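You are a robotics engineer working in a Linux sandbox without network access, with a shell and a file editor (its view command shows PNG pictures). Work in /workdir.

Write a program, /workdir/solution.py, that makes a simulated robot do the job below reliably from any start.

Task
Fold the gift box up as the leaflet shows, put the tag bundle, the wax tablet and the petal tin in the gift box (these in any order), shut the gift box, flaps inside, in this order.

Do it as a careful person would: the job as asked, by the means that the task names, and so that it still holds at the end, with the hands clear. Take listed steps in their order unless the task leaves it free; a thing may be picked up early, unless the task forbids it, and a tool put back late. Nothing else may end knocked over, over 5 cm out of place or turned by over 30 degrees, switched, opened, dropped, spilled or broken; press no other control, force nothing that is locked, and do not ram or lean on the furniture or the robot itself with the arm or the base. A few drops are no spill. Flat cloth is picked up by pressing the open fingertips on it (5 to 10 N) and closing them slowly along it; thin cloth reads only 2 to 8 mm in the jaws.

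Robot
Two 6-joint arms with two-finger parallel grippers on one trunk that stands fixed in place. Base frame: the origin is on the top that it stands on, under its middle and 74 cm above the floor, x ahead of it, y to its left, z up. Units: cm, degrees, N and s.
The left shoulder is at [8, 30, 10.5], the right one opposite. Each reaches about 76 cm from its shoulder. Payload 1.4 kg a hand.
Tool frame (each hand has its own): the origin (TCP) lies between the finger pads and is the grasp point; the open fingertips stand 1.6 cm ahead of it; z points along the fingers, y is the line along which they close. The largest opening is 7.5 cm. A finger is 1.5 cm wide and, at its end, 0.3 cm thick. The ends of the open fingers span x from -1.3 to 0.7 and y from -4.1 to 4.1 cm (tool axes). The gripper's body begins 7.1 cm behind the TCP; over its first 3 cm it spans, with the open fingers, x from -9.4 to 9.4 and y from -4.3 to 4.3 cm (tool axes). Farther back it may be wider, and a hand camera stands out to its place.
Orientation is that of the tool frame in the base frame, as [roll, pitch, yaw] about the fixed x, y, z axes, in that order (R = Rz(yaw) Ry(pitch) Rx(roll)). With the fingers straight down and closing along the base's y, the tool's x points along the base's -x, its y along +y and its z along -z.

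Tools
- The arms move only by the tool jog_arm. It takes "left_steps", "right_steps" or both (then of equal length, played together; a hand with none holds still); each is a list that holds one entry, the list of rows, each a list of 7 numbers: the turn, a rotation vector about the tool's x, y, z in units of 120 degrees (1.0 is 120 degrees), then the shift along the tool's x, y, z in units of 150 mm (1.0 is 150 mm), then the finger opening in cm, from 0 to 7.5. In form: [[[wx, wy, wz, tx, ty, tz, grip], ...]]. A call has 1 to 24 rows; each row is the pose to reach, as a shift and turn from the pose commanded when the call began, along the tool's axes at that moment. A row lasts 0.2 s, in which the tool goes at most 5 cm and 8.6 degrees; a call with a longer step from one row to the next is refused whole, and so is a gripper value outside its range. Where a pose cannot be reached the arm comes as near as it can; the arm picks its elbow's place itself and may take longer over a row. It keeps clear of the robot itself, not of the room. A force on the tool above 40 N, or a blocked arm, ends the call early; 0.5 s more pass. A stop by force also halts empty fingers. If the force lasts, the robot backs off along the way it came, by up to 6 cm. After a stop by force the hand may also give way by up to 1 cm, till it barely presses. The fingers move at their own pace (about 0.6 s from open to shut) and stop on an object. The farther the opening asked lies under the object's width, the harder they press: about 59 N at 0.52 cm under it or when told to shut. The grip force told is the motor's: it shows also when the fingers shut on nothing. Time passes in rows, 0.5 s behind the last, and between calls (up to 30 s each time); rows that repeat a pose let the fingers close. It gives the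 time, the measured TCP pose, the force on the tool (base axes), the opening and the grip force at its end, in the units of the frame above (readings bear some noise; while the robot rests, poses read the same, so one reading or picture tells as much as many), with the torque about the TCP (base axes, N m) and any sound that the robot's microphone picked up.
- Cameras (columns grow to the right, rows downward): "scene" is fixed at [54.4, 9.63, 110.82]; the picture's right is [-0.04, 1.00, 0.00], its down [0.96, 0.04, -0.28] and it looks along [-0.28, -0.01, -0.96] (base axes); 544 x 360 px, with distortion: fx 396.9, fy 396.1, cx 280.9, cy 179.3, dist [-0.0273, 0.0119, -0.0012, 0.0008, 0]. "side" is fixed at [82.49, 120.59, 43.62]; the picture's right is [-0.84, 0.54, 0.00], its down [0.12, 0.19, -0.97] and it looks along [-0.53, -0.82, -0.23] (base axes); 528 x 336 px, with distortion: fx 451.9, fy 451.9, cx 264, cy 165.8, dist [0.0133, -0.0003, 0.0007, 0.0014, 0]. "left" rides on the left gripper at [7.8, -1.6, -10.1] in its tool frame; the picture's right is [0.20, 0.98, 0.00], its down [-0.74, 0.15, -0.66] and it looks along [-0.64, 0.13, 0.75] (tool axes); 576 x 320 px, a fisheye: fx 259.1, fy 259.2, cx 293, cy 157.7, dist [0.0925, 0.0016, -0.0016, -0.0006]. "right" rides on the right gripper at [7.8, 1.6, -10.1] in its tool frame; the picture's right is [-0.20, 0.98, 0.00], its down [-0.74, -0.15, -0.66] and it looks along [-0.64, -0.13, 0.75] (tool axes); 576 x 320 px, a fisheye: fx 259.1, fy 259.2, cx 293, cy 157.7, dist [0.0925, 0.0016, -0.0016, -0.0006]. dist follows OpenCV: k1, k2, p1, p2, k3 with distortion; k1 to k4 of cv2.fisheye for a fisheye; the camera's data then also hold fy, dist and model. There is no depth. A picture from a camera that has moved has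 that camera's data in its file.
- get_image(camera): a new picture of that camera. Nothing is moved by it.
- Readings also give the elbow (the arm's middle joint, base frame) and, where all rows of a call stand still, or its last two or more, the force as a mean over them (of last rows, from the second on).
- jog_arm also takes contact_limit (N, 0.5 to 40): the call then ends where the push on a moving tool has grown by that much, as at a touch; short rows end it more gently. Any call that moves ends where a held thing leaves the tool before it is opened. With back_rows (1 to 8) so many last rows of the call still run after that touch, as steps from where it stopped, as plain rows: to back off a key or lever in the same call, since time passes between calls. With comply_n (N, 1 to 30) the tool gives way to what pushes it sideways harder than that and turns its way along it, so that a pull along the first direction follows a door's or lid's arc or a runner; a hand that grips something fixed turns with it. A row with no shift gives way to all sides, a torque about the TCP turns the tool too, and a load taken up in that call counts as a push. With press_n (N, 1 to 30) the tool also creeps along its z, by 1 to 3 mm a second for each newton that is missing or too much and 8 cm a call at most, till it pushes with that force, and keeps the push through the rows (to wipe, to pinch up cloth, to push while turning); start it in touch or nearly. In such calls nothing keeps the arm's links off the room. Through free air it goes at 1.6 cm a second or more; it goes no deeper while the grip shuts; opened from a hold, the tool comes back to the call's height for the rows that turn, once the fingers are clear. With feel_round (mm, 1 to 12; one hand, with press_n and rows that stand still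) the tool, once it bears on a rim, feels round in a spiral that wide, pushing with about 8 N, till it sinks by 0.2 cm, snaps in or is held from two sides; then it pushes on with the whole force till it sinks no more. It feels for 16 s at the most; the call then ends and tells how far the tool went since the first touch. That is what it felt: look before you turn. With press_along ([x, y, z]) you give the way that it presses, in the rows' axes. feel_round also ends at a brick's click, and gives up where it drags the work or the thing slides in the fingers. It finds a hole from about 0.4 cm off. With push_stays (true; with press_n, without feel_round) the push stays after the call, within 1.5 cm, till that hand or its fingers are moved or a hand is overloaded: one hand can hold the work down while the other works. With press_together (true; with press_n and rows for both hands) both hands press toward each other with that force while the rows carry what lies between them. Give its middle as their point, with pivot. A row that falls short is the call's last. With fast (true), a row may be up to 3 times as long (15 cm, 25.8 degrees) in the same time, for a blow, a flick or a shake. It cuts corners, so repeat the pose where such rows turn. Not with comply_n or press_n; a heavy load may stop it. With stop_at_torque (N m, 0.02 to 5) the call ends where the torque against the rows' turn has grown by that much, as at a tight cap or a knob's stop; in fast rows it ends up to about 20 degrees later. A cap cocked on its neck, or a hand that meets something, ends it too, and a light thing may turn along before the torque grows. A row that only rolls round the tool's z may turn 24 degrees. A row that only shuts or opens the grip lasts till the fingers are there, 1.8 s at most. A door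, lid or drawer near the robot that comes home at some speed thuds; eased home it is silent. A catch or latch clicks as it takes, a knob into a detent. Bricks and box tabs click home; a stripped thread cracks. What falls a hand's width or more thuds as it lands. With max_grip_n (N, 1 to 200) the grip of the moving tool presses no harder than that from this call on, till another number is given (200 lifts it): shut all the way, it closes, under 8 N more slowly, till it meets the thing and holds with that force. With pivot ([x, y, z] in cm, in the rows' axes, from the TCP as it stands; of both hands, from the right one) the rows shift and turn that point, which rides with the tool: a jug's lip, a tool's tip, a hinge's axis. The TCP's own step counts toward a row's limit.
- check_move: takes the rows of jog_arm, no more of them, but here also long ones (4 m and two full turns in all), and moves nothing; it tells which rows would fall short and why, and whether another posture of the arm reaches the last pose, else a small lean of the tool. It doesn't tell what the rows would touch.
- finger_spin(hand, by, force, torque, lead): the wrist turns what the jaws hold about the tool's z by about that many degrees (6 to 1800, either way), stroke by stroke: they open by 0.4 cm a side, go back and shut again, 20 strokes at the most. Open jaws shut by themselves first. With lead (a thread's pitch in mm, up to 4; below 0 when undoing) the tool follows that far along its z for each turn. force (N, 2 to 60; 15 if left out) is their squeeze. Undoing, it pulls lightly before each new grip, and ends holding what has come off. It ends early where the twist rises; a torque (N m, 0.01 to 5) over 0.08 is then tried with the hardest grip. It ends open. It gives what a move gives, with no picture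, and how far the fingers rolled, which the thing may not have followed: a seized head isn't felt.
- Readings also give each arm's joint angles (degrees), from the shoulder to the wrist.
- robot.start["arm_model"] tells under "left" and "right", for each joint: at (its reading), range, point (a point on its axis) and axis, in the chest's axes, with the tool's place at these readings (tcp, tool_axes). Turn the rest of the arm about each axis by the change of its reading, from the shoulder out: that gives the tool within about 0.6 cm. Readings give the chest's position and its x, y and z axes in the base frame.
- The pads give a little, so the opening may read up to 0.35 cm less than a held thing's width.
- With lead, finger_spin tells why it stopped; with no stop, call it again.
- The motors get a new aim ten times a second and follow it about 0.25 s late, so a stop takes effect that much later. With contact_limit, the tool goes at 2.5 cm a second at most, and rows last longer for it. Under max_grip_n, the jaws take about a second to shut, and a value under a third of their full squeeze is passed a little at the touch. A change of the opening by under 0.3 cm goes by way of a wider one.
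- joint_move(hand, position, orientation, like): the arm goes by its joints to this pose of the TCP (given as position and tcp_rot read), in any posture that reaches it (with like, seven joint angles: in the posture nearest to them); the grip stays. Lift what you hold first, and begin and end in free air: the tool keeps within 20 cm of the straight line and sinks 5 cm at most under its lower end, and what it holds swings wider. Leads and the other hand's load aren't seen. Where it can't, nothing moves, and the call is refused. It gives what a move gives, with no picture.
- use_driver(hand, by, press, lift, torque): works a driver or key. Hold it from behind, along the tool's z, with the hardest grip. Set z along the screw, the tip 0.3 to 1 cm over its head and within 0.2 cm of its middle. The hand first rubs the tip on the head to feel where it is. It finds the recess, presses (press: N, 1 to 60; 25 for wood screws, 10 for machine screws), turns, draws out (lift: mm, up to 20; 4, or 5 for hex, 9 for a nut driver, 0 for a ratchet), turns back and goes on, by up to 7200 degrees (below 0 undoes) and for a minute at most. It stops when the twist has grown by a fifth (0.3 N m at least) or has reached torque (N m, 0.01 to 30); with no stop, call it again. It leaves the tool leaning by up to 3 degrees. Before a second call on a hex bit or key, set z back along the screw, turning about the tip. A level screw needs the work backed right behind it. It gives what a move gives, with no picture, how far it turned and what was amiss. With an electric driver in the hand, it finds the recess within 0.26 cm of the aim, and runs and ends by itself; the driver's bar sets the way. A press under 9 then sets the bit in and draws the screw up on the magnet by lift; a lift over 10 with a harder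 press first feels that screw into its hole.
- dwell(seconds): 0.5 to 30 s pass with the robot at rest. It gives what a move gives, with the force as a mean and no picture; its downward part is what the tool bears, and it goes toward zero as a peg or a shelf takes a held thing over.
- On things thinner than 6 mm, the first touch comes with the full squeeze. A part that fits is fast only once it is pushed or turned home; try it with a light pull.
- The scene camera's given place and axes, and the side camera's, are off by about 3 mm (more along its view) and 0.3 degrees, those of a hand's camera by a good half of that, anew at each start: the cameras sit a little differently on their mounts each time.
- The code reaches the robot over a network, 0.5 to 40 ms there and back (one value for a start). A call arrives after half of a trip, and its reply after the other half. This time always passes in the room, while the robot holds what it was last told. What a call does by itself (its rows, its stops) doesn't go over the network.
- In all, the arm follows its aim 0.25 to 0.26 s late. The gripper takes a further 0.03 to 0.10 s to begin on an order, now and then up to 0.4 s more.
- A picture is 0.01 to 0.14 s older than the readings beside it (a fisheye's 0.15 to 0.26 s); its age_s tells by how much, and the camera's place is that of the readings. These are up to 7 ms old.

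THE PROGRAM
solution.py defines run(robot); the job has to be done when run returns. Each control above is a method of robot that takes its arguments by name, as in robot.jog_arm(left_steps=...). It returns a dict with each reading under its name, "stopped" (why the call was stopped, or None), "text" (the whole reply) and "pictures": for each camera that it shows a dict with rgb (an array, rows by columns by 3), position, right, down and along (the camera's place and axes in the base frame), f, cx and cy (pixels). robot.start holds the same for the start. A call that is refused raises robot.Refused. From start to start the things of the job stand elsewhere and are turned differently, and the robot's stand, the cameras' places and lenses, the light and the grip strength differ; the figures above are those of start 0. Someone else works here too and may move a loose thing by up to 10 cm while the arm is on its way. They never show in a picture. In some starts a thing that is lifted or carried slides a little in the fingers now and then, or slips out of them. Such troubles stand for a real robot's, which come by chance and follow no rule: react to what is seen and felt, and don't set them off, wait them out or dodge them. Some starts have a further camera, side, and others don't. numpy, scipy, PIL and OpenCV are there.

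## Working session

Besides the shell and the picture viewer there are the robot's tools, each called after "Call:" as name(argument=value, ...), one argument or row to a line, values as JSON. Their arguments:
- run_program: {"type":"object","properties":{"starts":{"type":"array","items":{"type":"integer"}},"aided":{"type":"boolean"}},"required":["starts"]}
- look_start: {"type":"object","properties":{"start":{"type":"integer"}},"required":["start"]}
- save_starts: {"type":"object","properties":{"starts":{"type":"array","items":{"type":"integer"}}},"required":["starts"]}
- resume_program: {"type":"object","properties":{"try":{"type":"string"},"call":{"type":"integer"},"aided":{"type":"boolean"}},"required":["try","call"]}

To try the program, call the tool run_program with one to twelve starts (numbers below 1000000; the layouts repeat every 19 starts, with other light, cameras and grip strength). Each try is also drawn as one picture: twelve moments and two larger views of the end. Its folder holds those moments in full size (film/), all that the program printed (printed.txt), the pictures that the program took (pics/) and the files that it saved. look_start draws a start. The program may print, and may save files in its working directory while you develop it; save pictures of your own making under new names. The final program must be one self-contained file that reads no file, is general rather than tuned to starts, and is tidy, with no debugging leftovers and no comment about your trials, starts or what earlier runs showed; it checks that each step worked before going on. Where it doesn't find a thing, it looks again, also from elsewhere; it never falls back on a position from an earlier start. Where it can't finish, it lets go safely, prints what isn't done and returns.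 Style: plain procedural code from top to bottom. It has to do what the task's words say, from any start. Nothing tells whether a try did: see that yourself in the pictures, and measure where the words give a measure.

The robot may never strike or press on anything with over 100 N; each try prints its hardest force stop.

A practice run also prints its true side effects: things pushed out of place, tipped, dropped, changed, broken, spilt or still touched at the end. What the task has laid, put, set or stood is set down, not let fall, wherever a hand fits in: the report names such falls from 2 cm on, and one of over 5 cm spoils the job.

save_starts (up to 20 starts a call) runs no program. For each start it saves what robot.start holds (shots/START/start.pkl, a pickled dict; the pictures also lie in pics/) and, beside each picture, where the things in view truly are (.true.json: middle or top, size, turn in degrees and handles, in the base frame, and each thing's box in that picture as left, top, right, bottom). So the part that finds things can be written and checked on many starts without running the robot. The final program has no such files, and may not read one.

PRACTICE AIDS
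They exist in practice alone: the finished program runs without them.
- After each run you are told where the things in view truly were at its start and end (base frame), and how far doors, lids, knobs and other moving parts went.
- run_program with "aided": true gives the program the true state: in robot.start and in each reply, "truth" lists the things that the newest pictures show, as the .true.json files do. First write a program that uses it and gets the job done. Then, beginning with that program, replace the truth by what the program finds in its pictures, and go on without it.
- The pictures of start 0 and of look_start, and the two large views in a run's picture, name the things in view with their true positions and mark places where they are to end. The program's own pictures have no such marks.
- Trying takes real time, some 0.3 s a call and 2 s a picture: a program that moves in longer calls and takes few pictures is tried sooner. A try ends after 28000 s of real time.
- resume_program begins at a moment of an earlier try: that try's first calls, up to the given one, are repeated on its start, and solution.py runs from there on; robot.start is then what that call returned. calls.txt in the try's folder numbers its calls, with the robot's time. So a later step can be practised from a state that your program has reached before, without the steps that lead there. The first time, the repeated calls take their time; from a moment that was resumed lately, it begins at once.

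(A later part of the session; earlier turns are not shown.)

```bash
cd /workdir && ls -la . src dev | head -100 && wc -l src/*.py && cat src/a_geom.py src/b_arm.py
```

```text
.:
total 92
drwxr-xr-x 10 agent agent  4096 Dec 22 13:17 .
drwxr-xr-x 22 root  root   4096 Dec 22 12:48 ..
drwxr-xr-x  2 agent agent  4096 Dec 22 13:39 __pycache__
drwxr-xr-x  3 agent agent  4096 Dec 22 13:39 dev
drwxr-xr-x  2 agent agent  4096 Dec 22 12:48 pics
drwxr-xr-x 20 agent agent  4096 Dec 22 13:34 runs
drwxr-xr-x 21 agent agent  4096 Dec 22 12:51 shots
-rw-r--r--  1 agent agent 50662 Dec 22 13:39 solution.py
drwxr-xr-x  2 agent agent  4096 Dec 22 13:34 src
drwxr-xr-x  3 agent agent  4096 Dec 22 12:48 start0
drwxr-xr-x  2 agent agent  4096 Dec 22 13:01 v

dev:
total 112
drwxr-xr-x  3 agent agent 4096 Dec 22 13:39 .
drwxr-xr-x 10 agent agent 4096 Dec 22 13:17 ..
-rw-r--r--  1 agent agent 2507 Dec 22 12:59 ba.py
-rw-r--r--  1 agent agent 2164 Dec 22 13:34 begin.py
-rw-r--r--  1 agent agent 6094 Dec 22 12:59 box.py
-rw-r--r--  1 agent agent  808 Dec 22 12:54 cam.py
-rw-r--r--  1 agent agent 1326 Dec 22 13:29 dry.py
-rw-r--r--  1 agent agent  635 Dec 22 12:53 e1.py
-rw-r--r--  1 agent agent 1989 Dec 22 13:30 e10.py
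-rw-r--r--  1 agent agent 1014 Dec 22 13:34 e11.py
-rw-r--r--  1 agent agent 1921 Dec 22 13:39 e12.py
-rw-r--r--  1 agent agent 1324 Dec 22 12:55 e2.py
-rw-r--r--  1 agent agent  802 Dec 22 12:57 e3.py
-rw-r--r--  1 agent agent 1760 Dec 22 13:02 e4.py
-rw-r--r--  1 agent agent  994 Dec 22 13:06 e5.py
-rw-r--r--  1 agent agent 1532 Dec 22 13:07 e6.py
-rw-r--r--  1 agent agent 1467 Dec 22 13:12 e7.py
-rw-r--r--  1 agent agent 1084 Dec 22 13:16 e8.py
-rw-r--r--  1 agent agent  622 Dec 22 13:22 e9.py
-rw-r--r--  1 agent agent  489 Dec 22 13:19 lay.py
-rw-r--r--  1 agent agent 6794 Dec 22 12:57 lib0.py
-rwxr-xr-x  1 agent agent  641 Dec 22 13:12 mk.sh
-rw-r--r--  1 agent agent  870 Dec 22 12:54 mont.py
-rw-r--r--  1 agent agent  906 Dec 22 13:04 off.py
drwxr-xr-x  2 agent agent 4096 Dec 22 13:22 src_v1
-rw-r--r--  1 agent agent 1700 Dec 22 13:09 t.py

src:
total 64
drwxr-xr-x  2 agent agent  4096 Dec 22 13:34 .
drwxr-xr-x 10 agent agent  4096 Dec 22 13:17 ..
-rw-r--r--  1 agent agent  2532 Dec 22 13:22 a_geom.py
-rw-r--r--  1 agent agent  9428 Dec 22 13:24 b_arm.py
-rw-r--r--  1 agent agent 12303 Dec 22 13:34 c_see.py
-rw-r--r--  1 agent agent  8257 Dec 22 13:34 d_plan.py
-rw-r--r--  1 agent agent  4613 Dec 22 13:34 dbg.py
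-rw-r--r--  1 agent agent  3588 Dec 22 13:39 f_fold.py
   92 src/a_geom.py
  202 src/b_arm.py
  249 src/c_see.py
  159 src/d_plan.py
   63 src/dbg.py
   74 src/f_fold.py
  839 total
import itertools

import cv2
import numpy as np
from scipy.spatial import cKDTree
from scipy.spatial.distance import cdist
from scipy.spatial.transform import Rotation

HANDS = ("left", "right")
SIDE = {"left": 1, "right": -1}
OTHER = {"left": "right", "right": "left"}
NEAR = {1: "left", -1: "right"}
UP = np.array([0.0, 0.0, 1.0])

WORLD = {}  # the robot, its last readings, the box's pose and folds, the things on the table
ARM = {}    # for each hand: its geometry, its calibration and what it was last told


# ---------------------------------------------------------------- geometry

def unit(v):
    v = np.asarray(v, float)
    return v / np.linalg.norm(v)


def pose(R, p):
    T = np.zeros(np.broadcast_shapes(np.shape(R)[:-2], np.shape(p)[:-1]) + (4, 4))
    T[..., :3, :3], T[..., :3, 3], T[..., 3, 3] = R, p, 1
    return T


def shifted(p):
    return pose(np.eye(3), p)


def turn(axis, degrees):
    x, y, z = unit(axis)
    K = np.array([[0, -z, y], [z, 0, -x], [-y, x, 0]])
    angle = np.radians(degrees)[..., None, None]
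    return np.eye(3) + np.sin(angle) * K + (1 - np.cos(angle)) * (K @ K)


def about(point, axis, degrees):
    R = turn(axis, degrees)
    return pose(R, point - R @ np.asarray(point, float))


def nudge(x):
    """A motion given as three shifts in cm and a rotation vector in degrees."""
    return pose(cv2.Rodrigues(np.radians(x[3:6]))[0], x[:3])


def on_table(x, y, yaw):
    return pose(turn(UP, yaw), [x, y, 0])


def yaw_of(T):
    return np.degrees(np.arctan2(T[1, 0], T[0, 0]))


def inverse(T):
    return np.linalg.inv(T)


def apply(T, points):
    """Points carried by a pose, or by each of a row of poses."""
    points = np.asarray(points, float)
    if points.ndim == 1:
        return T[..., :3, :3] @ points + T[..., :3, 3]
    return points @ np.swapaxes(T[..., :3, :3], -1, -2) + T[..., None, :3, 3]


def between(A, B):
    D = inverse(A) @ B
    return np.concatenate([D[..., :3, 3], Rotation.from_matrix(D[..., :3, :3]).as_rotvec(degrees=True)], -1)


def heading(azimuth, dip=0.0):
    a, d = np.radians([azimuth, dip])
    return np.array([np.cos(a) * np.cos(d), np.sin(a) * np.cos(d), -np.sin(d)])


def facing(z, x):
    """The orientation whose z is z and whose x is as near x as can be."""
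    z = unit(z)
    x = unit(x - z * (z @ x))
    return np.column_stack([x, np.cross(z, x), z])


def placed(R, at, point):
    """The pose of orientation R that has its own `point` at `at`."""
    return pose(R, np.asarray(at, float) - R @ np.asarray(point, float))

# ---------------------------------------------------------------- the arms

JOINTS = [0, 1, 3, 4, 5, 6]
STIFFNESS = np.radians([80, 80, 80, 10, 10, 10])         # N m per degree of lag
FRICTION = np.array([0.42, 0.9, 0.9, 0.75, 0.62, 0.58])  # degrees that a joint trails its aim
DRAG = np.array([0, 0, 0, 0.7, 0, 0])                    # rows that it trails the others
SAG = np.array([0, 0.08, 0.28, 0.15, 0.15, 0])           # degrees per N m, unseen by the motors
SQUARE = np.array([0.0, 0, 90, 90, 90, 0])               # the posture with every axis along one of the base's
LINK_MIDDLES = (np.eye(6) + np.eye(6, k=1))[:5] / 2
BORNE = np.triu(np.ones((6, 6))) * [0, 1.5, 1.0, 0.45, 0.4, 0.7]  # kg of each link that each joint bears
WIDE = 7.5
TIP = np.array([-0.1, 0.0, 1.6])


def set_up_arm(hand, start):
    model = start["arm_model"][hand]
    chest = pose(np.array(start["chest axes"]).T, start["chest position"])
    tool = pose(Rotation.from_matrix(np.array(model["tool_axes"]).T).as_matrix(), model["tcp"])
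    ARM[hand] = arm = {
        "points": apply(chest, model["point"])[JOINTS],
        "axes": np.array([unit(chest[:3, :3] @ model["axis"][j]) for j in JOINTS]),
        "zero": np.array(model["at"])[JOINTS],
        "home": np.array(model["at"])[JOINTS],
        "range": np.array(model["range"])[JOINTS],
        "tool": chest @ tool,
        "push": np.zeros(3),
        "lead": np.zeros(6),
        "grip": WIDE,
        "told": read_pose(hand),
    }
    tool, points, axes = chain(hand, SQUARE)
    points[:, 1] = points[0, 1]
    arm.update(zero=SQUARE, tool=tool, points=points, axes=np.round(axes))
    arm["mount"] = inverse(read_pose(hand)) @ given_camera(start["pictures"][hand])
    arm["home load"] = weight_load(hand, arm["home"])
    arm["aim"] = read_joints(hand)
    set_errors(hand, np.zeros(15))


def chain(hand, q):
    """Tool pose, joint points and joint axes of the ideal arm."""
    arm = ARM[hand]
    T, points, axes = np.eye(4), [], []
    for point, axis, angle in zip(arm["points"], arm["axes"], np.moveaxis(q - arm["zero"], -1, 0)):
        T = T @ about(point, axis, angle)
        points.append(apply(T, point))
        axes.append(T[..., :3, :3] @ axis)
    return T @ arm["tool"], np.stack(points, -2), np.stack(axes, -2)


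def solve_chain(hand, T):
    """Joint angles of the ideal arm for the tool pose T. Out of reach, they lie beyond the joints' stops."""
    arm = ARM[hand]
    base, shoulder, elbow, bend, swivel, roll = arm["points"]
    wrist = np.r_[roll[:2], swivel[2]]
    upper, fore, short = (complex(v[2], v[0]) for v in (elbow - shoulder, bend - elbow, wrist - bend))
    D = T @ inverse(arm["tool"])
    x, y, z = np.moveaxis(apply(D, wrist) - base, -1, 0)
    swung = np.degrees(np.arctan2(y, x))
    M = turn(UP, -swung) @ D[..., :3, :3]
    pitch = np.arctan2(M[..., 0, 2], M[..., 2, 2])
    span = z + 1j * np.hypot(x, y) - complex(*(shoulder - base)[[2, 0]]) - short * np.exp(1j * pitch)
    cosine = (np.abs(span) ** 2 - abs(upper) ** 2 - abs(fore) ** 2) / (2 * abs(upper * fore))
    third = np.where(cosine < 0.98, np.arccos(np.clip(cosine, -1, 1)), -2) - np.angle(fore / upper)
    second = np.angle(span / (upper + fore * np.exp(1j * third)))
    angles = np.stack([np.radians(swung), second, third, pitch - second - third,
                       -np.arcsin(np.clip(M[..., 1, 2], -1, 1)), np.arctan2(M[..., 1, 0], M[..., 1, 1])], -1)
    return SQUARE + np.degrees(angles) * np.sign(arm["axes"].sum(1))


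def weight_load(hand, q):
    """Torque of the arm's own weight on each joint, N m."""
    T, points, axes = chain(hand, q)
    centres = np.concatenate([LINK_MIDDLES @ points, apply(T, [[-4, 0, -9]])], -2)
    moments = BORNE @ centres - BORNE.sum(1)[:, None] * points
    return 0.0981 * (moments[..., 0] * axes[..., 1] - moments[..., 1] * axes[..., 0])


def set_errors(hand, errors):
    """errors: six joint offsets, the tool's shift in the home posture, and the camera's slip on its mount."""
    arm = ARM[hand]
    arm["errors"] = errors
    arm["shift"] = chain(hand, arm["home"])[0][:3, 3] - chain(hand, arm["home"] + errors[:6])[0][:3, 3] + errors[6:9]


def unseen(hand, q):
    arm = ARM[hand]
    return arm["errors"][:6] + SAG * (weight_load(hand, q) - arm["home load"])


def true_pose(hand, q):
    """Where the tool truly is when the motors read q."""
    return shifted(ARM[hand]["shift"]) @ chain(hand, q + unseen(hand, q))[0]


def joints_for(hand, T):
    """What the motors must read for the tool to be truly at T."""
    q = solve_chain(hand, shifted(-ARM[hand]["shift"]) @ T)
    return q - unseen(hand, q)


def room(hand, q):
    """Degrees from q to the nearest stop of a joint."""
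    return np.minimum(q - ARM[hand]["range"][:, 0], ARM[hand]["range"][:, 1] - q).min(-1)


def read_pose(hand):
    readings = WORLD["readings"]
    R = Rotation.from_euler("xyz", readings[hand + "_tcp_rot"], degrees=True).as_matrix()
    return pose(R, readings[hand + "_position"])


def read_joints(hand):
    return solve_chain(hand, read_pose(hand))


def where(hand):
    return true_pose(hand, read_joints(hand))


def aimed(hand):
    return true_pose(hand, ARM[hand]["aim"])


def note(reply):
    WORLD["readings"].update(reply)
    return reply


def fill_in(paths, step, spin, least=1):
    """Poses along straight lines through the given ones, `step` cm and `spin` degrees apart at most, and how far along each is."""
    paths = np.array(paths)
    gaps = np.array([between(path[:-1], path[1:]) for path in paths])
    sizes = np.maximum(np.linalg.norm(gaps[..., :3], axis=2) / step, np.linalg.norm(gaps[..., 3:], axis=2) / spin)
    counts = np.ceil(np.maximum(sizes.max(0), least) - 0.01).astype(int)
    parts = [(k, (i + 1) / count) for k, count in enumerate(counts) for i in range(count)]
    return [np.array([path[k] @ nudge(own[k] * t) for k, t in parts]) for path, own in zip(paths, gaps)], np.sum(parts, 1)


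def play(rows, **options):
    """Run rows of joint angles, openings and pushes. Each joint is led by its friction and by the lag that gives the push."""
    told = []
    for hand, (qs, grips, pushes) in rows.items():
        arm = ARM[hand]
        leads = [arm["lead"]]
        for change in np.diff(qs, axis=0, prepend=[read_joints(hand)]):
            leads.append(np.clip(leads[-1] + 6 * change, -FRICTION, FRICTION))
        T, points, axes = chain(hand, qs)
        lags = (np.cross(axes, apply(T, TIP)[:, None] - points) * pushes[:, None]).sum(2) / 100 / STIFFNESS
        told.append([arm["told"], *chain(hand, qs + leads[1:] + lags + DRAG * np.diff(qs, axis=0, append=qs[-1:]))[0]])
        arm.update(aim=qs[-1], lead=leads[-1], push=pushes[-1], grip=grips[-1])
    told, along = fill_in(told, 4.5, 7.5)
    for first in range(0, len(along), 24):
        steps, now = {}, slice(first, first + 24)
        for hand, poses in zip(rows, told):
            moves, grips = between(ARM[hand]["told"], poses[now]), rows[hand][1][np.ceil(along[now] - 1.001).astype(int)]
            steps[hand + "_steps"] = [np.c_[moves[:, 3:] / 120, moves[:, :3] / 15, grips].tolist()]
            ARM[hand]["told"] = poses[now][-1]
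        if note(WORLD["robot"].jog_arm(**steps, **options))["stopped"]:
            for hand in rows:
                ARM[hand].update(told=read_pose(hand), aim=read_joints(hand), lead=np.zeros(6), push=np.zeros(3))
            return False
    return True


def stop(T, grip, push=(0, 0, 0), step=2.0):
    """A point of a hand's path: its pose, its opening, the force it exerts, and the cm a row on the way there."""
    return {"pose": T, "grip": grip, "push": np.array(push, float), "step": step}


def here(hand):
    return stop(aimed(hand), ARM[hand]["grip"], ARM[hand]["push"])


def follow(paths, rest=0, **options):
    """Move hands together in straight lines through the stops of their paths."""
    poses, grips, pushes, steps = (np.array([[point[key] for point in [here(hand)] + path] for hand, path in paths.items()])
                                   for key in ("pose", "grip", "push", "step"))
    ramps = np.maximum(1, np.linalg.norm(np.diff(pushes, axis=1), axis=2).max(0) / 5)
    poses, along = fill_in(poses, steps[:, 1:], 5, ramps)
    keep, marks, rows = np.minimum(np.arange(len(along) + rest), len(along) - 1), np.arange(grips.shape[1]), {}
    for k, hand in enumerate(paths):
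        qs = joints_for(hand, poses[k][keep])
        if room(hand, qs).min() < 0:
            raise RuntimeError("the %s arm cannot reach a pose" % hand)
        rows[hand] = (qs, np.interp(along[keep], marks, grips[k]),
                      np.array([np.interp(along[keep], marks, part) for part in pushes[k].T]).T)
    return play(rows, **options)


def swing(hand, way, grip, rest=1):
    """Move a hand by its joints through the postures of `way`."""
    way = np.array([ARM[hand]["aim"], *way])
    fine = np.vstack([np.linspace(a, b, 9) for a, b in zip(way, way[1:])])
    poses = chain(hand, fine)[0]
    gaps = between(poses[:-1], poses[1:])
    rows = np.r_[0, np.cumsum(np.maximum(np.linalg.norm(gaps[:, :3], axis=1) / 3, np.linalg.norm(gaps[:, 3:], axis=1) / 5.5))]
    count = int(rows[-1]) + 1
    times = np.r_[0.4, np.arange(1, count), count - 0.4, [count] * (rest + 1)] * rows[-1] / count
    qs = np.array([np.interp(times, rows, joint) for joint in fine.T]).T
    return play({hand: (qs, np.full(len(qs), float(grip)), np.zeros((len(qs), 3)))})
```

```bash
cd /workdir && cat src/c_see.py
```

```text
# ---------------------------------------------------------------- the box and the cameras

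# The box's frame: origin under the middle of its floor, x to the front wall, y to the left side, z up.
CARD = 0.3
FRONT, FLANK, HEIGHT = 6.25, 9.15, 4.3


def mirrored(half):
    return half + [(x, -y) for x, y in half[::-1]]


def cut_pattern():
    """For each panel: its parent, a point and the direction of its crease, and its outline when flat."""
    panels = {
        "floor": (None, (0, 0), (1, 0), mirrored([(FRONT, FLANK), (-FRONT, FLANK)])),
        "front": ("floor", (FRONT, 0), (0, -1), mirrored([(10.55, 9.3), (FRONT, 9.3)])),
        "top": ("front", (10.55, 0), (0, -1), mirrored([(11.25, 8.85), (10.55, 8.85)])),
        "inner": ("top", (11.25, 0), (0, -1),
                  mirrored([(15.22, 3.4), (15.5, 3.6), (15.5, 6.5), (15.22, 6.7), (15.22, 8.65), (11.25, 8.85)])),
        "back": ("floor", (-FRONT, 0), (0, 1), mirrored([(-FRONT, 9.3), (-10.55, 9.3)])),
        "lid": ("back", (-10.55, 0), (0, 1), mirrored([(-10.55, 8.7), (-22.1, 8.7)])),
        "flap": ("lid", (-22.1, 0), (0, 1), mirrored([(-22.1, 8.1), (-25.48, 7.0)])),
    }
    for s in (1, -1):
        for name, parent, point, axis, outline in (
            ("side", "floor", (0, FLANK * s), (s, 0), [(5.9, FLANK), (5.9, 13.45), (-5.9, 13.45), (-5.9, FLANK)]),
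            ("front ear", ("side", s), (5.9, 0), (0, -1), [(11.4, 9.6), (11.4, 12.2), (9.5, 13.2), (5.9, 13.2), (5.9, 9.6)]),
            ("back ear", ("side", s), (-5.9, 0), (0, 1), [(-5.9, 9.6), (-5.9, 13.2), (-9, 13.2), (-10.8, 12.2), (-10.8, 9.6)]),
            ("wing", "lid", (0, 8.7 * s), (s, 0),
             [(-11.1, 8.7), (-11.8, 10.1), (-13.3, 11.35), (-15.2, 12.08), (-20.1, 12.08), (-21.25, 8.7)]),
        ):
            panels[name, s] = (parent, point, axis, [(x, y * s) for x, y in outline])
    return panels


PANELS = cut_pattern()


def panel_poses(folds):
    poses = {None: np.eye(4)}
    for name, (parent, point, axis, _) in PANELS.items():
        poses[name] = poses[parent] @ about([*point, CARD / 2], [*axis, 0], folds.get(name, 0))
    return poses


def panel_rim(outline, spacing=0.35):
    """Points round a flat panel, on its lower and then on its upper face."""
    outline = np.array(outline, float)
    ring = np.vstack([np.linspace(a, b, max(1, int(np.linalg.norm(b - a) / spacing)), endpoint=False)
                      for a, b in zip(outline, np.roll(outline, -1, 0))])
    return np.array([np.c_[ring, np.full(len(ring), z)] for z in (0, CARD)])


def panel_grid(outline):
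    """Points all over a flat panel."""
    grid = np.stack(np.meshgrid(*map(np.arange, np.min(outline, 0), np.max(outline, 0), (0.7, 0.7))), -1).reshape(-1, 2)
    inside = [point for point in grid if cv2.pointPolygonTest(np.float32(outline), tuple(point), False) > 0]
    return np.array([[x, y, CARD / 2] for x, y in [*inside, *panel_rim(outline)[0, :, :2]]])


RIMS = {name: panel_rim(panel[3]) for name, panel in PANELS.items()}
GRIDS = {name: panel_grid(panel[3]) for name, panel in PANELS.items()}


def box_rings(box, folds):
    poses = panel_poses(folds)
    return [ring for name in PANELS for ring in apply(box @ poses[name], RIMS[name])]


def given_camera(picture):
    R = np.column_stack([picture["right"], picture["down"], picture["along"]])
    return pose(Rotation.from_matrix(R).as_matrix(), picture["position"])


def camera_pose(picture):
    name = picture["camera"]
    if name in HANDS:
        return true_pose(name, picture["joints"]) @ ARM[name]["mount"] @ nudge(ARM[name]["errors"][9:])
    return given_camera(picture) @ nudge(WORLD["slip"][name])


def project(picture, camera, points):
    c = (np.asarray(points, float) - camera[:3, 3]) @ camera[:3, :3]
    k = picture.get("dist", np.zeros(5))
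    if picture.get("model") == "fisheye":
        r = np.hypot(c[..., 0], c[..., 1]) + 1e-9
        t = np.arctan2(r, c[..., 2])
        t2 = np.minimum(t * t, 2.5)
        scale = t * (1 + t2 * (k[0] + t2 * (k[1] + t2 * (k[2] + t2 * k[3])))) / r
        x, y = c[..., 0] * scale, c[..., 1] * scale
    else:
        a, b = c[..., 0] / c[..., 2], c[..., 1] / c[..., 2]
        r2 = np.minimum(a * a + b * b, 2.0)
        scale = 1 + r2 * (k[0] + r2 * (k[1] + r2 * k[4]))
        x = a * scale + 2 * k[2] * a * b + k[3] * (r2 + 2 * a * a)
        y = b * scale + k[2] * (r2 + 2 * b * b) + 2 * k[3] * a * b
    return np.stack([picture["f"] * x + picture["cx"], picture.get("fy", picture["f"]) * y + picture["cy"]], -1)


def sample(image, pixels):
    pixels = pixels.astype(np.float32)
    return cv2.remap(image, pixels[..., 0], pixels[..., 1], cv2.INTER_LINEAR, borderMode=cv2.BORDER_CONSTANT)


def develop(picture, camera):
    """Add to a picture what the measurements need: how green each pixel is, and the arm's posture."""
    smooth = cv2.GaussianBlur(picture["rgb"].astype(np.float32), (0, 0), 0.7)
    green = (smooth[..., 1] - smooth[..., 0]) / (smooth[..., 1] + smooth[..., 0] + 12)
    level = np.median(green[green > 0.12]) if (green > 0.12).any() else 1.0
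    picture = dict(picture, camera=camera, smooth=smooth, green=np.clip(green / level, 0, 1).astype(np.float32))
    if camera in HANDS:
        tool = given_camera(picture) @ inverse(ARM[camera]["mount"])
        picture["joints"] = solve_chain(camera, tool)
    return picture


def look(camera):
    return develop(note(WORLD["robot"].get_image(camera=camera))["pictures"][camera], camera)


def silhouette(picture, camera, rings):
    """Which rim points lie on the box's outline in this picture, where, and the outline's normals there."""
    rows, columns = picture["green"].shape
    drawn = [project(picture, camera, ring) for ring in rings]
    mask = np.zeros((2 * rows, 2 * columns), np.uint8)
    for ring in drawn + [(a + b) / 2 for a, b in zip(drawn[::2], drawn[1::2])]:
        cv2.fillPoly(mask, [np.round(ring * 16).astype(np.int32)], 255, shift=3)
    pixels = np.vstack(drawn)
    along = np.vstack([np.roll(ring, -1, 0) - ring for ring in drawn])
    normals = along[:, ::-1] * [1, -1] / (np.linalg.norm(along, axis=1, keepdims=True) + 1e-9)
    inside = sample(mask, 2 * (pixels[:, None] + np.array([-2.5, -0.9, 0.9, 2.5])[:, None] * normals[:, None])) > 127
    outward = (inside == [True, True, False, False]).all(1)
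    inward = (inside == [False, False, True, True]).all(1)
    normals[inward] *= -1
    keep = (outward | inward) & (pixels > 6).all(1) & (pixels < [columns - 7, rows - 7]).all(1)
    return np.flatnonzero(keep), pixels[keep], normals[keep]


def find_edges(picture, camera, rings, reach):
    """Look across the expected outline, `reach` pixels each way, for the step from green to something lighter."""
    index, pixels, normals = silhouette(picture, camera, rings)
    if len(index) == 0:
        return index, pixels, normals
    offsets = np.arange(-reach - 3, reach + 3.01, 0.5)
    lines = pixels[:, None] + offsets[:, None] * normals[:, None]
    green, colour, offsets = sample(picture["green"], lines), sample(picture["smooth"], lines), offsets[6:-6]
    contrast = np.linalg.norm(colour[:, 7:-5] - colour[:, 5:-7], axis=2)
    is_edge = (green[:, :-12] - green[:, 12:] > 0.5) & (colour[:, 12:].sum(2) > colour[:, :-12].sum(2))
    score = is_edge * contrast * np.exp(-0.5 * (offsets / reach) ** 2)
    best, each = np.clip(score.argmax(1), 1, len(offsets) - 2), np.arange(len(index))
    a, b, c = contrast[each, best - 1], contrast[each, best], contrast[each, best + 1]
    offset = offsets[best] + 0.5 * np.clip(0.5 * (a - c) / np.minimum(a - 2 * b + c, -1e-3), -1, 1)
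    found = score.max(1) > 6
    return index[found], (pixels + offset[:, None] * normals)[found], normals[found]


def fit_outline(pictures, adopt, guess, prior, spread, reaches):
    """Tune values till the box's outline lies on its edges in the pictures. adopt(values) gives the box's rings."""
    values = np.array(guess, float)

    def misses(x):
        points = np.vstack(adopt(x))
        return np.concatenate([((project(picture, camera_pose(picture), points[index]) - pixels) * normals).sum(1)
                               for picture, (index, pixels, normals) in zip(pictures, edges)])

    for reach in reaches:
        rings = adopt(values)
        edges = [find_edges(p, camera_pose(p), rings, reach if p["camera"] in HANDS else max(2, reach // 3)) for p in pictures]
        miss = misses(values)
        J = np.array([(misses(values + 0.01 * e) - miss) / 0.01 for e in np.eye(len(values))]).T
        change = np.zeros(len(values))
        for _ in range(5):
            weight = 0.25 / (1 + ((miss + J @ change) / (reach / 4)) ** 2) ** 2 * (3 / reach) ** 2
            H = J.T @ (J * weight[:, None]) + np.diag(spread ** -2.0)
            change = -np.linalg.solve(H, J.T @ (weight * miss) + (values - prior) / spread ** 2)
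        values += change
    adopt(values)
    return values, np.sqrt(np.diag(np.linalg.inv(H))), int((np.abs(miss + J @ change) < 1.2).sum())


def blank_template(scale):
    """The flat blank from above, `scale` pixels a cm: 1 on the card, -1 in a band round it. Its origin is at the middle."""
    size = int(32 * scale)
    card = np.zeros((2 * size + 1, 2 * size + 1), np.uint8)
    for panel in PANELS.values():
        cv2.fillPoly(card, [np.round((np.array(panel[3]) * scale + size) * 16).astype(np.int32)], 1, shift=4)
    band = cv2.distanceTransform(1 - card, cv2.DIST_L2, 3) < 3 * scale
    return (2.0 * card - band).astype(np.float32), size


def evidence(picture):
    """1 where the picture shows card, -1 where it shows something else, 0 where a dark hand may hide either."""
    light = picture["smooth"].sum(2)
    is_card = picture["green"] > 0.5
    lighter = light > (np.median(light[is_card]) if is_card.any() else 0)
    return np.where(is_card, 1.0, -1.0 * lighter).astype(np.float32)


def search_blank(picture):
    """Place and heading of the flat blank in a picture from above, and how well it matches."""
    x, y = np.meshgrid(np.arange(-32, 80, 0.5), np.arange(-70, 70, 0.5))
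    above = sample(evidence(picture), project(picture, camera_pose(picture), np.stack([x, y, 0 * x + CARD], -1)))
    template, size = blank_template(2)
    best = (-np.inf, None)
    for yaw in range(-180, 180, 3):
        turned = cv2.warpAffine(template, cv2.getRotationMatrix2D((size, size), -yaw, 1), template.shape)
        _, score, _, (i, j) = cv2.minMaxLoc(cv2.matchTemplate(above, turned, cv2.TM_CCORR))
        if score > best[0]:
            best = (score, np.array([x[0, i + size], y[j + size, 0], yaw]))
    return best[1], best[0] / np.abs(template).sum()


def rough_wrist_offsets(hand, pictures):
    """The wrist's offsets that lay the blank best over its area in the pictures."""
    template, size = blank_template(1)
    j, i = np.nonzero(template)
    points, signs = apply(WORLD["box"], np.c_[i - size, j - size, 0 * i + CARD]), template[j, i]
    maps = [cv2.GaussianBlur(evidence(p), (0, 0), 4) for p in pictures]

    def overlap(offsets):
        set_errors(hand, np.r_[0, 0, 0, offsets, np.zeros(9)])
        seen = [sample(m, project(p, camera_pose(p), points)[None])[0] for p, m in zip(pictures, maps)]
        return sum(s @ signs / (np.abs(s).sum() + 1) for s in seen)

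    best = np.zeros(3)
    for stride in (4, 4, 2, 2, 1, 1, 0.5):
        best = max((best + stride * (np.array(d) - 1) for d in np.ndindex(3, 3, 3)), key=overlap)
    return np.r_[0, 0, 0, best, np.zeros(9)]


ERROR_SPREAD = np.r_[0.4, 0.4, 0.4, 4, 2, 4, [0.35] * 3, [0.15] * 6]


def fit_calibration(pictures):
    """Find both arms' errors, the scene camera's slip and the blank's pose from pictures of the flat blank."""
    def adopt(x):
        set_errors("left", x[:15])
        set_errors("right", x[15:30])
        WORLD["slip"]["scene"] = x[30:36]
        WORLD["box"] = on_table(*x[36:])
        return box_rings(WORLD["box"], {})

    place = np.r_[WORLD["box"][:2, 3], yaw_of(WORLD["box"])]
    rough = [rough_wrist_offsets(hand, [p for p in pictures if p["camera"] == hand]) for hand in HANDS]
    spread = np.r_[ERROR_SPREAD, ERROR_SPREAD, 0.3, 0.3, 0.6, [0.3] * 3, 3, 3, 5]
    return fit_outline(pictures, adopt, np.r_[rough[0], rough[1], np.zeros(6), place], np.r_[np.zeros(36), place],
                       spread, (24, 16, 12, 8, 5, 3, 3))
```

```bash
cd /workdir && cat src/d_plan.py src/f_fold.py
```

```text
# ---------------------------------------------------------------- keeping clear

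# Balls (x, y, z, radius) that fill a finger (y from its pad outward) and the rest of a hand, in the tool's frame.
FINGER = np.array([[-0.1, 0.2, 1.1, 0.5], [-0.6, 0.3, -0.2, 0.8], [-0.5, 0.5, -1.8, 1.0], [-2.2, 0.5, -1.9, 1.0],
                   [-0.8, 1.0, -4.2, 1.4], [-3.6, 0.9, -3.8, 1.3], [-6.0, 0.7, -5.1, 1.3], [-8.5, 0.5, -5.9, 1.2],
                   [-1.0, 0.6, -6.3, 1.6]])
PALM = np.array([[-0.6, -3, -8, 1.5], [-0.6, 3, -8, 1.5], [-0.6, 0, -8, 1.5], [-8, -3, -8, 1.5], [-8, 3, -8, 1.5],
                 [-8, 0, -8.3, 1.8], [-4.4, -3, -8, 1.5], [-4.4, 3, -8, 1.5], [-4.4, 0, -10.5, 3], [-4.4, 0, -13.5, 3],
                 [-4.4, 0, -16.7, 3.6], [1, 0, -11.3, 0.9], [3.2, 0, -11.3, 1.1], [5.5, 0, -11.3, 1.3]])
MAST = np.array([[0, 0, 1.5, 4.4], [0, 0, 6, 3]] + [[-0.243 * z, 0, 8 + z, 1.8] for z in range(2, 50, 3)])
LINKS = [(0, -0.8, 4), (0, 1, 4)] + [(1, t, 3.4) for t in (0.2, 0.4, 0.6, 0.8)] + [(2, 0, 4.5)] \
    + [(2, t, 4) for t in (0.2, 0.4, 0.6, 0.8)] + [(3, 0, 3.7)]


def carried(T, balls):
    centres = apply(T, balls[:, :3])
    return np.concatenate([centres, np.broadcast_to(balls[:, 3:], centres.shape[:-1] + (1,))], -1)


def hand_balls(hand, grip):
    """The fingers' balls, from the tips back and in pairs, then the rest of the hand's."""
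    finger = FINGER + [0, grip / 2, 0, 0]
    return np.vstack([np.stack([finger, finger * [1, -1, 1, 1]], 1).reshape(-1, 4), PALM, [8.3, -1.6 * SIDE[hand], -10.8, 1.7]])


def arm_balls(hand, q, grip, truly=True):
    """Balls that fill the hand and then the arm, where they truly are or where the motors think they are."""
    T, points, axes = chain(hand, q + truly * unseen(hand, q))
    centres = np.stack([points[..., j, :] * (1 - t) + points[..., j + 1, :] * t for j, t, _ in LINKS] + [points[..., 4, :]], -2)
    radii = np.broadcast_to([[r] for _, _, r in LINKS] + [[3.3]], centres.shape[:-1] + (1,))
    balls = np.concatenate([carried(T, hand_balls(hand, grip)), np.concatenate([centres, radii], -1)], -2)
    return balls + truly * np.r_[ARM[hand]["shift"], 0]


HAND = 2 * len(FINGER) + len(PALM) + 1


def gap(a, b):
    """The least distance between two sets of balls."""
    a, b = np.reshape(a, (-1, 4)), np.reshape(b, (-1, 4))
    return (cdist(a[:, :3], b[:, :3]) - a[:, 3:] - b[:, 3]).min(initial=99.0)


def self_gap(hand, q, grip):
    balls = arm_balls(hand, np.atleast_2d(q), grip, False)
    own = np.linalg.norm(balls[:, :HAND, None, :3] - balls[:, None, HAND:HAND + 7, :3], axis=3)
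    return min(gap(balls, MAST), (own - balls[:, :HAND, None, 3] - balls[:, None, HAND:HAND + 7, 3]).min())


def box_points(box, folds):
    """Points all over the card, panel by panel."""
    poses = panel_poses(folds)
    return {name: apply(box @ poses[name], GRIDS[name]) for name in PANELS}


def box_shape(changes=None, touched=(), box=None):
    """The box, with some folds changed, as an obstacle: all of it for a hand, less the touched panels for its fingers."""
    points = box_points(WORLD["box"] if box is None else box, {**WORLD["folds"], **(changes or {})})
    untouched = [points[name] for name in points if name not in touched]
    return cKDTree(np.vstack(list(points.values()))), np.vstack(untouched + [-99 * UP])


def finger_gap(T, grip, points):
    x, y, z = apply(inverse(T), points).T
    y = np.abs(y) - grip / 2
    thickness = np.minimum(0.76 - 0.29 * z, 2.2)
    slope = 0.75 * (z - np.interp(x, [-9.4, -6, -4, -2, -0.7, 0.7], [-5, -3.9, -2.4, 0, 1.6, 3.4]))
    return np.max([-y, y - thickness, x - 0.6, -9.4 - x, z - 1.6, -7.1 - z, slope], axis=0).min()


def thing_balls(but=None):
    return np.vstack([[0, 0, -99, 0]] + [carried(thing["pose"], thing["balls"]) for name, thing in WORLD["things"].items() if name != but])


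def margins(hand, path, qs):
    """How much room a path leaves to each kind of obstacle, in units of what is just comfortable; the quick checks come first."""
    grip = max(point["grip"] for point in path)
    yield "joints", min(room(hand, qs).min() - 2, 100 - np.abs(np.diff(qs, axis=0)).max(initial=0)) / 8
    balls = arm_balls(hand, qs, grip)
    ahead, aside, height = np.moveaxis(apply(inverse(WORLD["table"]), balls[..., :3]) - balls[..., 3:], -1, 0)
    yield "table", np.maximum(ahead, height)[:, 4:HAND].min() / 0.7
    yield "walls", min(aside.min() - WORLD["bounds"][1], ahead.min() - WORLD["bounds"][0])
    yield "itself", (self_gap(hand, qs, grip) - 1) / 1.5
    yield "things", gap(balls[:, :HAND], thing_balls(path[0].get("thing"))) / 0.8
    shaped = [(point, own[len(FINGER) * 2:]) for point, own in zip(path, balls) if "shape" in point]
    yield "palm", min([(point["shape"][0].query(own[:, :3], distance_upper_bound=9)[0] - own[:, 3]).min() for point, own in shaped] + [9])
    yield "fingers", min([finger_gap(point["pose"], point["grip"], point["shape"][1]) for point, _ in shaped] + [9]) / 0.4


def strain(margin):
    return np.exp(-max(margin, -3)) + 10 * (margin < 0)


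def shortlist(hand, options, count):
    """The best few of the (cost, path) options, with what they cost once their lack of room is counted."""
    best = []
    for cost, path in sorted(options, key=lambda option: option[0]):
        limit = best[-1][0] if len(best) == count else 25
        if cost > limit:
            break
        qs = joints_for(hand, np.array([point["pose"] for point in path]))
        for _, margin in margins(hand, path, qs):
            cost += strain(margin)
            if cost > limit:
                break
        else:
            best = sorted(best + [(cost, path, qs)], key=lambda option: option[0])[:count]
    return best


def both_ways(hand, qs, grip):
    return [arm_balls(hand, qs, grip, truly) for truly in (True, False)]


def arms_gap(first, second):
    """The gap between two arms, the lesser of the true one and the one that the motors reckon with."""
    return min(gap(a, b) for a, b in zip(first, second))


def choose(options, counts=(16, 40)):
    """The pair of paths, one of each hand's options, that leaves most room, and its cost."""
    lists = [[(cost, path, both_ways(hand, qs, max(point["grip"] for point in path)))
              for cost, path, qs in shortlist(hand, options[hand], count)] for hand, count in zip(options, counts)]
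    best = (np.inf, None)
    for first, second in sorted(itertools.product(*lists), key=lambda pair: pair[0][0] + pair[1][0]):
        if first[0] + second[0] > best[0]:
            break
        cost = first[0] + second[0] + strain((arms_gap(first[2], second[2]) - 1) / 2)
        if cost < best[0]:
            best = (cost, dict(zip(options, (first[1], second[1]))))
    return best


def reach(hand, goal):
    """Swing a hand through free air to a stop, by the shortest way found that keeps clear."""
    first, last, grip = ARM[hand]["aim"], joints_for(hand, goal["pose"]), max(goal["grip"], ARM[hand]["grip"])
    other = both_ways(OTHER[hand], ARM[OTHER[hand]]["aim"], ARM[OTHER[hand]]["grip"])
    shape, chance = box_shape(), np.random.default_rng(0)

    def cost_of(way, limit):
        way = [first, *way]
        qs = np.vstack([np.linspace(a, b, 2 + int(np.abs((b - a) * [1, 1, 1, 0.7, 0.6, 0.4]).max() / 4)) for a, b in zip(way, way[1:])])
        path = [dict(goal, pose=T, grip=grip, shape=shape) for T in true_pose(hand, qs)]
        cost = len(qs) / 80
        for name, margin in margins(hand, path, qs):
            cost += strain(margin if name in ("joints", "walls") else margin / (4 if name == "fingers" else 2))
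            if cost > limit:
                return cost
        return cost + strain((arms_gap(both_ways(hand, qs, grip), other) - 1) / 2)

    raised = [[joints_for(hand, shifted(height * UP) @ true_pose(hand, q)) for q in (first, last)] for height in (5, 10, 16)]
    ways = [[last]] + [[*way, last] for way in raised] + [[way[0], ARM[hand]["home"], way[1], last] for way in raised]
    ways += [[(first + last) / 2 + chance.normal([0, -5, -15, 0, 0, 0], [20, 12, 15, 20, 15, 25]), last] for _ in range(25)]
    best = (np.inf, None)
    for way in ways:
        best = min(best, (cost_of(way, best[0]), way), key=lambda option: option[0])
    return swing(hand, best[1], goal["grip"])


# ---------------------------------------------------------------- folding

PRESS = (0, 0, -22)


def at_box(R, place, grip=0.0, push=(0, 0, 0), step=2.0, point=TIP, **more):
    """A stop given in the box's frame."""
    return dict(stop(WORLD["box"] @ placed(R, place, point), grip, WORLD["box"][:3, :3] @ push, step), **more)


def leanings(hand, place, dips, swerves, rolls):
    """Orientations in the box's frame round the one that comes naturally to a hand at that place."""
    away = np.asarray(place, float)[:2] - apply(inverse(WORLD["box"]), ARM[hand]["points"][0])[:2]
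    azimuth = np.degrees(np.arctan2(away[1], away[0]))
    return [facing(heading(azimuth + swerve, dip), heading(azimuth + swerve, dip + 90)) @ turn(UP, roll)
            for dip in dips for swerve in swerves for roll in rolls]


def resting(hand):
    """Options for a hand that has nothing to do."""
    return [(abs(swung) / 100, [stop(true_pose(hand, ARM[hand]["home"] + [swung, -15, -5, 5, 0, 0]), ARM[hand]["grip"])])
            for swung in (0, -25, 25, 50)]


def holding(hand, places, shapes, height=7):
    """Options for pressing the card on the table with the shut fingertips, at one of the places."""
    return [(0.0, [at_box(R, [*place, height], shape=shapes[0]), at_box(R, [*place, CARD + 0.1], step=1.0, shape=shapes[0]),
                   at_box(R, [*place, CARD], push=PRESS, shape=shapes[-1])])
            for place in places for R in leanings(hand, place, (75, 62), (-60, -30, 0, 30, 60), (-90, -45, 0, 45, 90))]


def let_go(hand, path):
    follow({hand: [dict(path[-1], push=np.zeros(3)), path[0]]})


def start_together(paths):
    """Bring the second hand to its hold and then the first to the start of its path."""
    worker, holder = paths
    rest = resting(worker)[0][1][0]
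    goal = both_ways(holder, joints_for(holder, np.array([point["pose"] for point in paths[holder]])), WIDE)
    if arms_gap(both_ways(worker, ARM[worker]["aim"], ARM[worker]["grip"]), goal) < 5:
        reach(worker, rest)
    reach(holder, paths[holder][0])
    if paths[holder][1:]:
        follow({holder: paths[holder][1:]})
    reach(worker, paths[worker][0])


def stages(*folds):
    """The box's folds in small steps through the given changes."""
    marks = list(itertools.accumulate(folds, lambda done, more: {**done, **more}, initial=WORLD["folds"]))[1:]
    steps = marks[:1]
    for a, b in zip(marks, marks[1:]):
        count = 1 + int(sum(abs(b[name] - a.get(name, 0)) for name in b) / 21)
        steps += [{name: a.get(name, 0) * (1 - t) + b[name] * t for name in b} for t in np.linspace(0, 1, count + 1)[1:]]
    return steps


def twisting(name, folds, grips):
    """Options for gripping a panel and carrying it through folds. A grip is a place on the flat blank and the fingers' heading there."""
    poses = [WORLD["box"] @ panel_poses(each)[name] for each in folds]
    shapes = [box_shape(each, [name]) for each in folds]
    options = []
    for cost, place, azimuth in grips:
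        for flip in (90, -90):
            grip = placed(facing(heading(azimuth), heading(azimuth + flip)), [*place, CARD / 2], TIP)
            back = shifted([0, 0, -4.5])
            path = [dict(stop(poses[0] @ grip @ back, 4.0), shape=shapes[0]), dict(stop(poses[0] @ grip, 4.0, step=1.0), shape=shapes[0])]
            path += [dict(stop(T @ grip, 0.0, step=1.0), shape=shape) for T, shape in zip(poses, shapes)]
            path += [dict(stop(poses[-1] @ grip @ shift, 2.0), shape=shapes[-1]) for shift in (np.eye(4), back)]
            options.append((cost, path))
    return options
```

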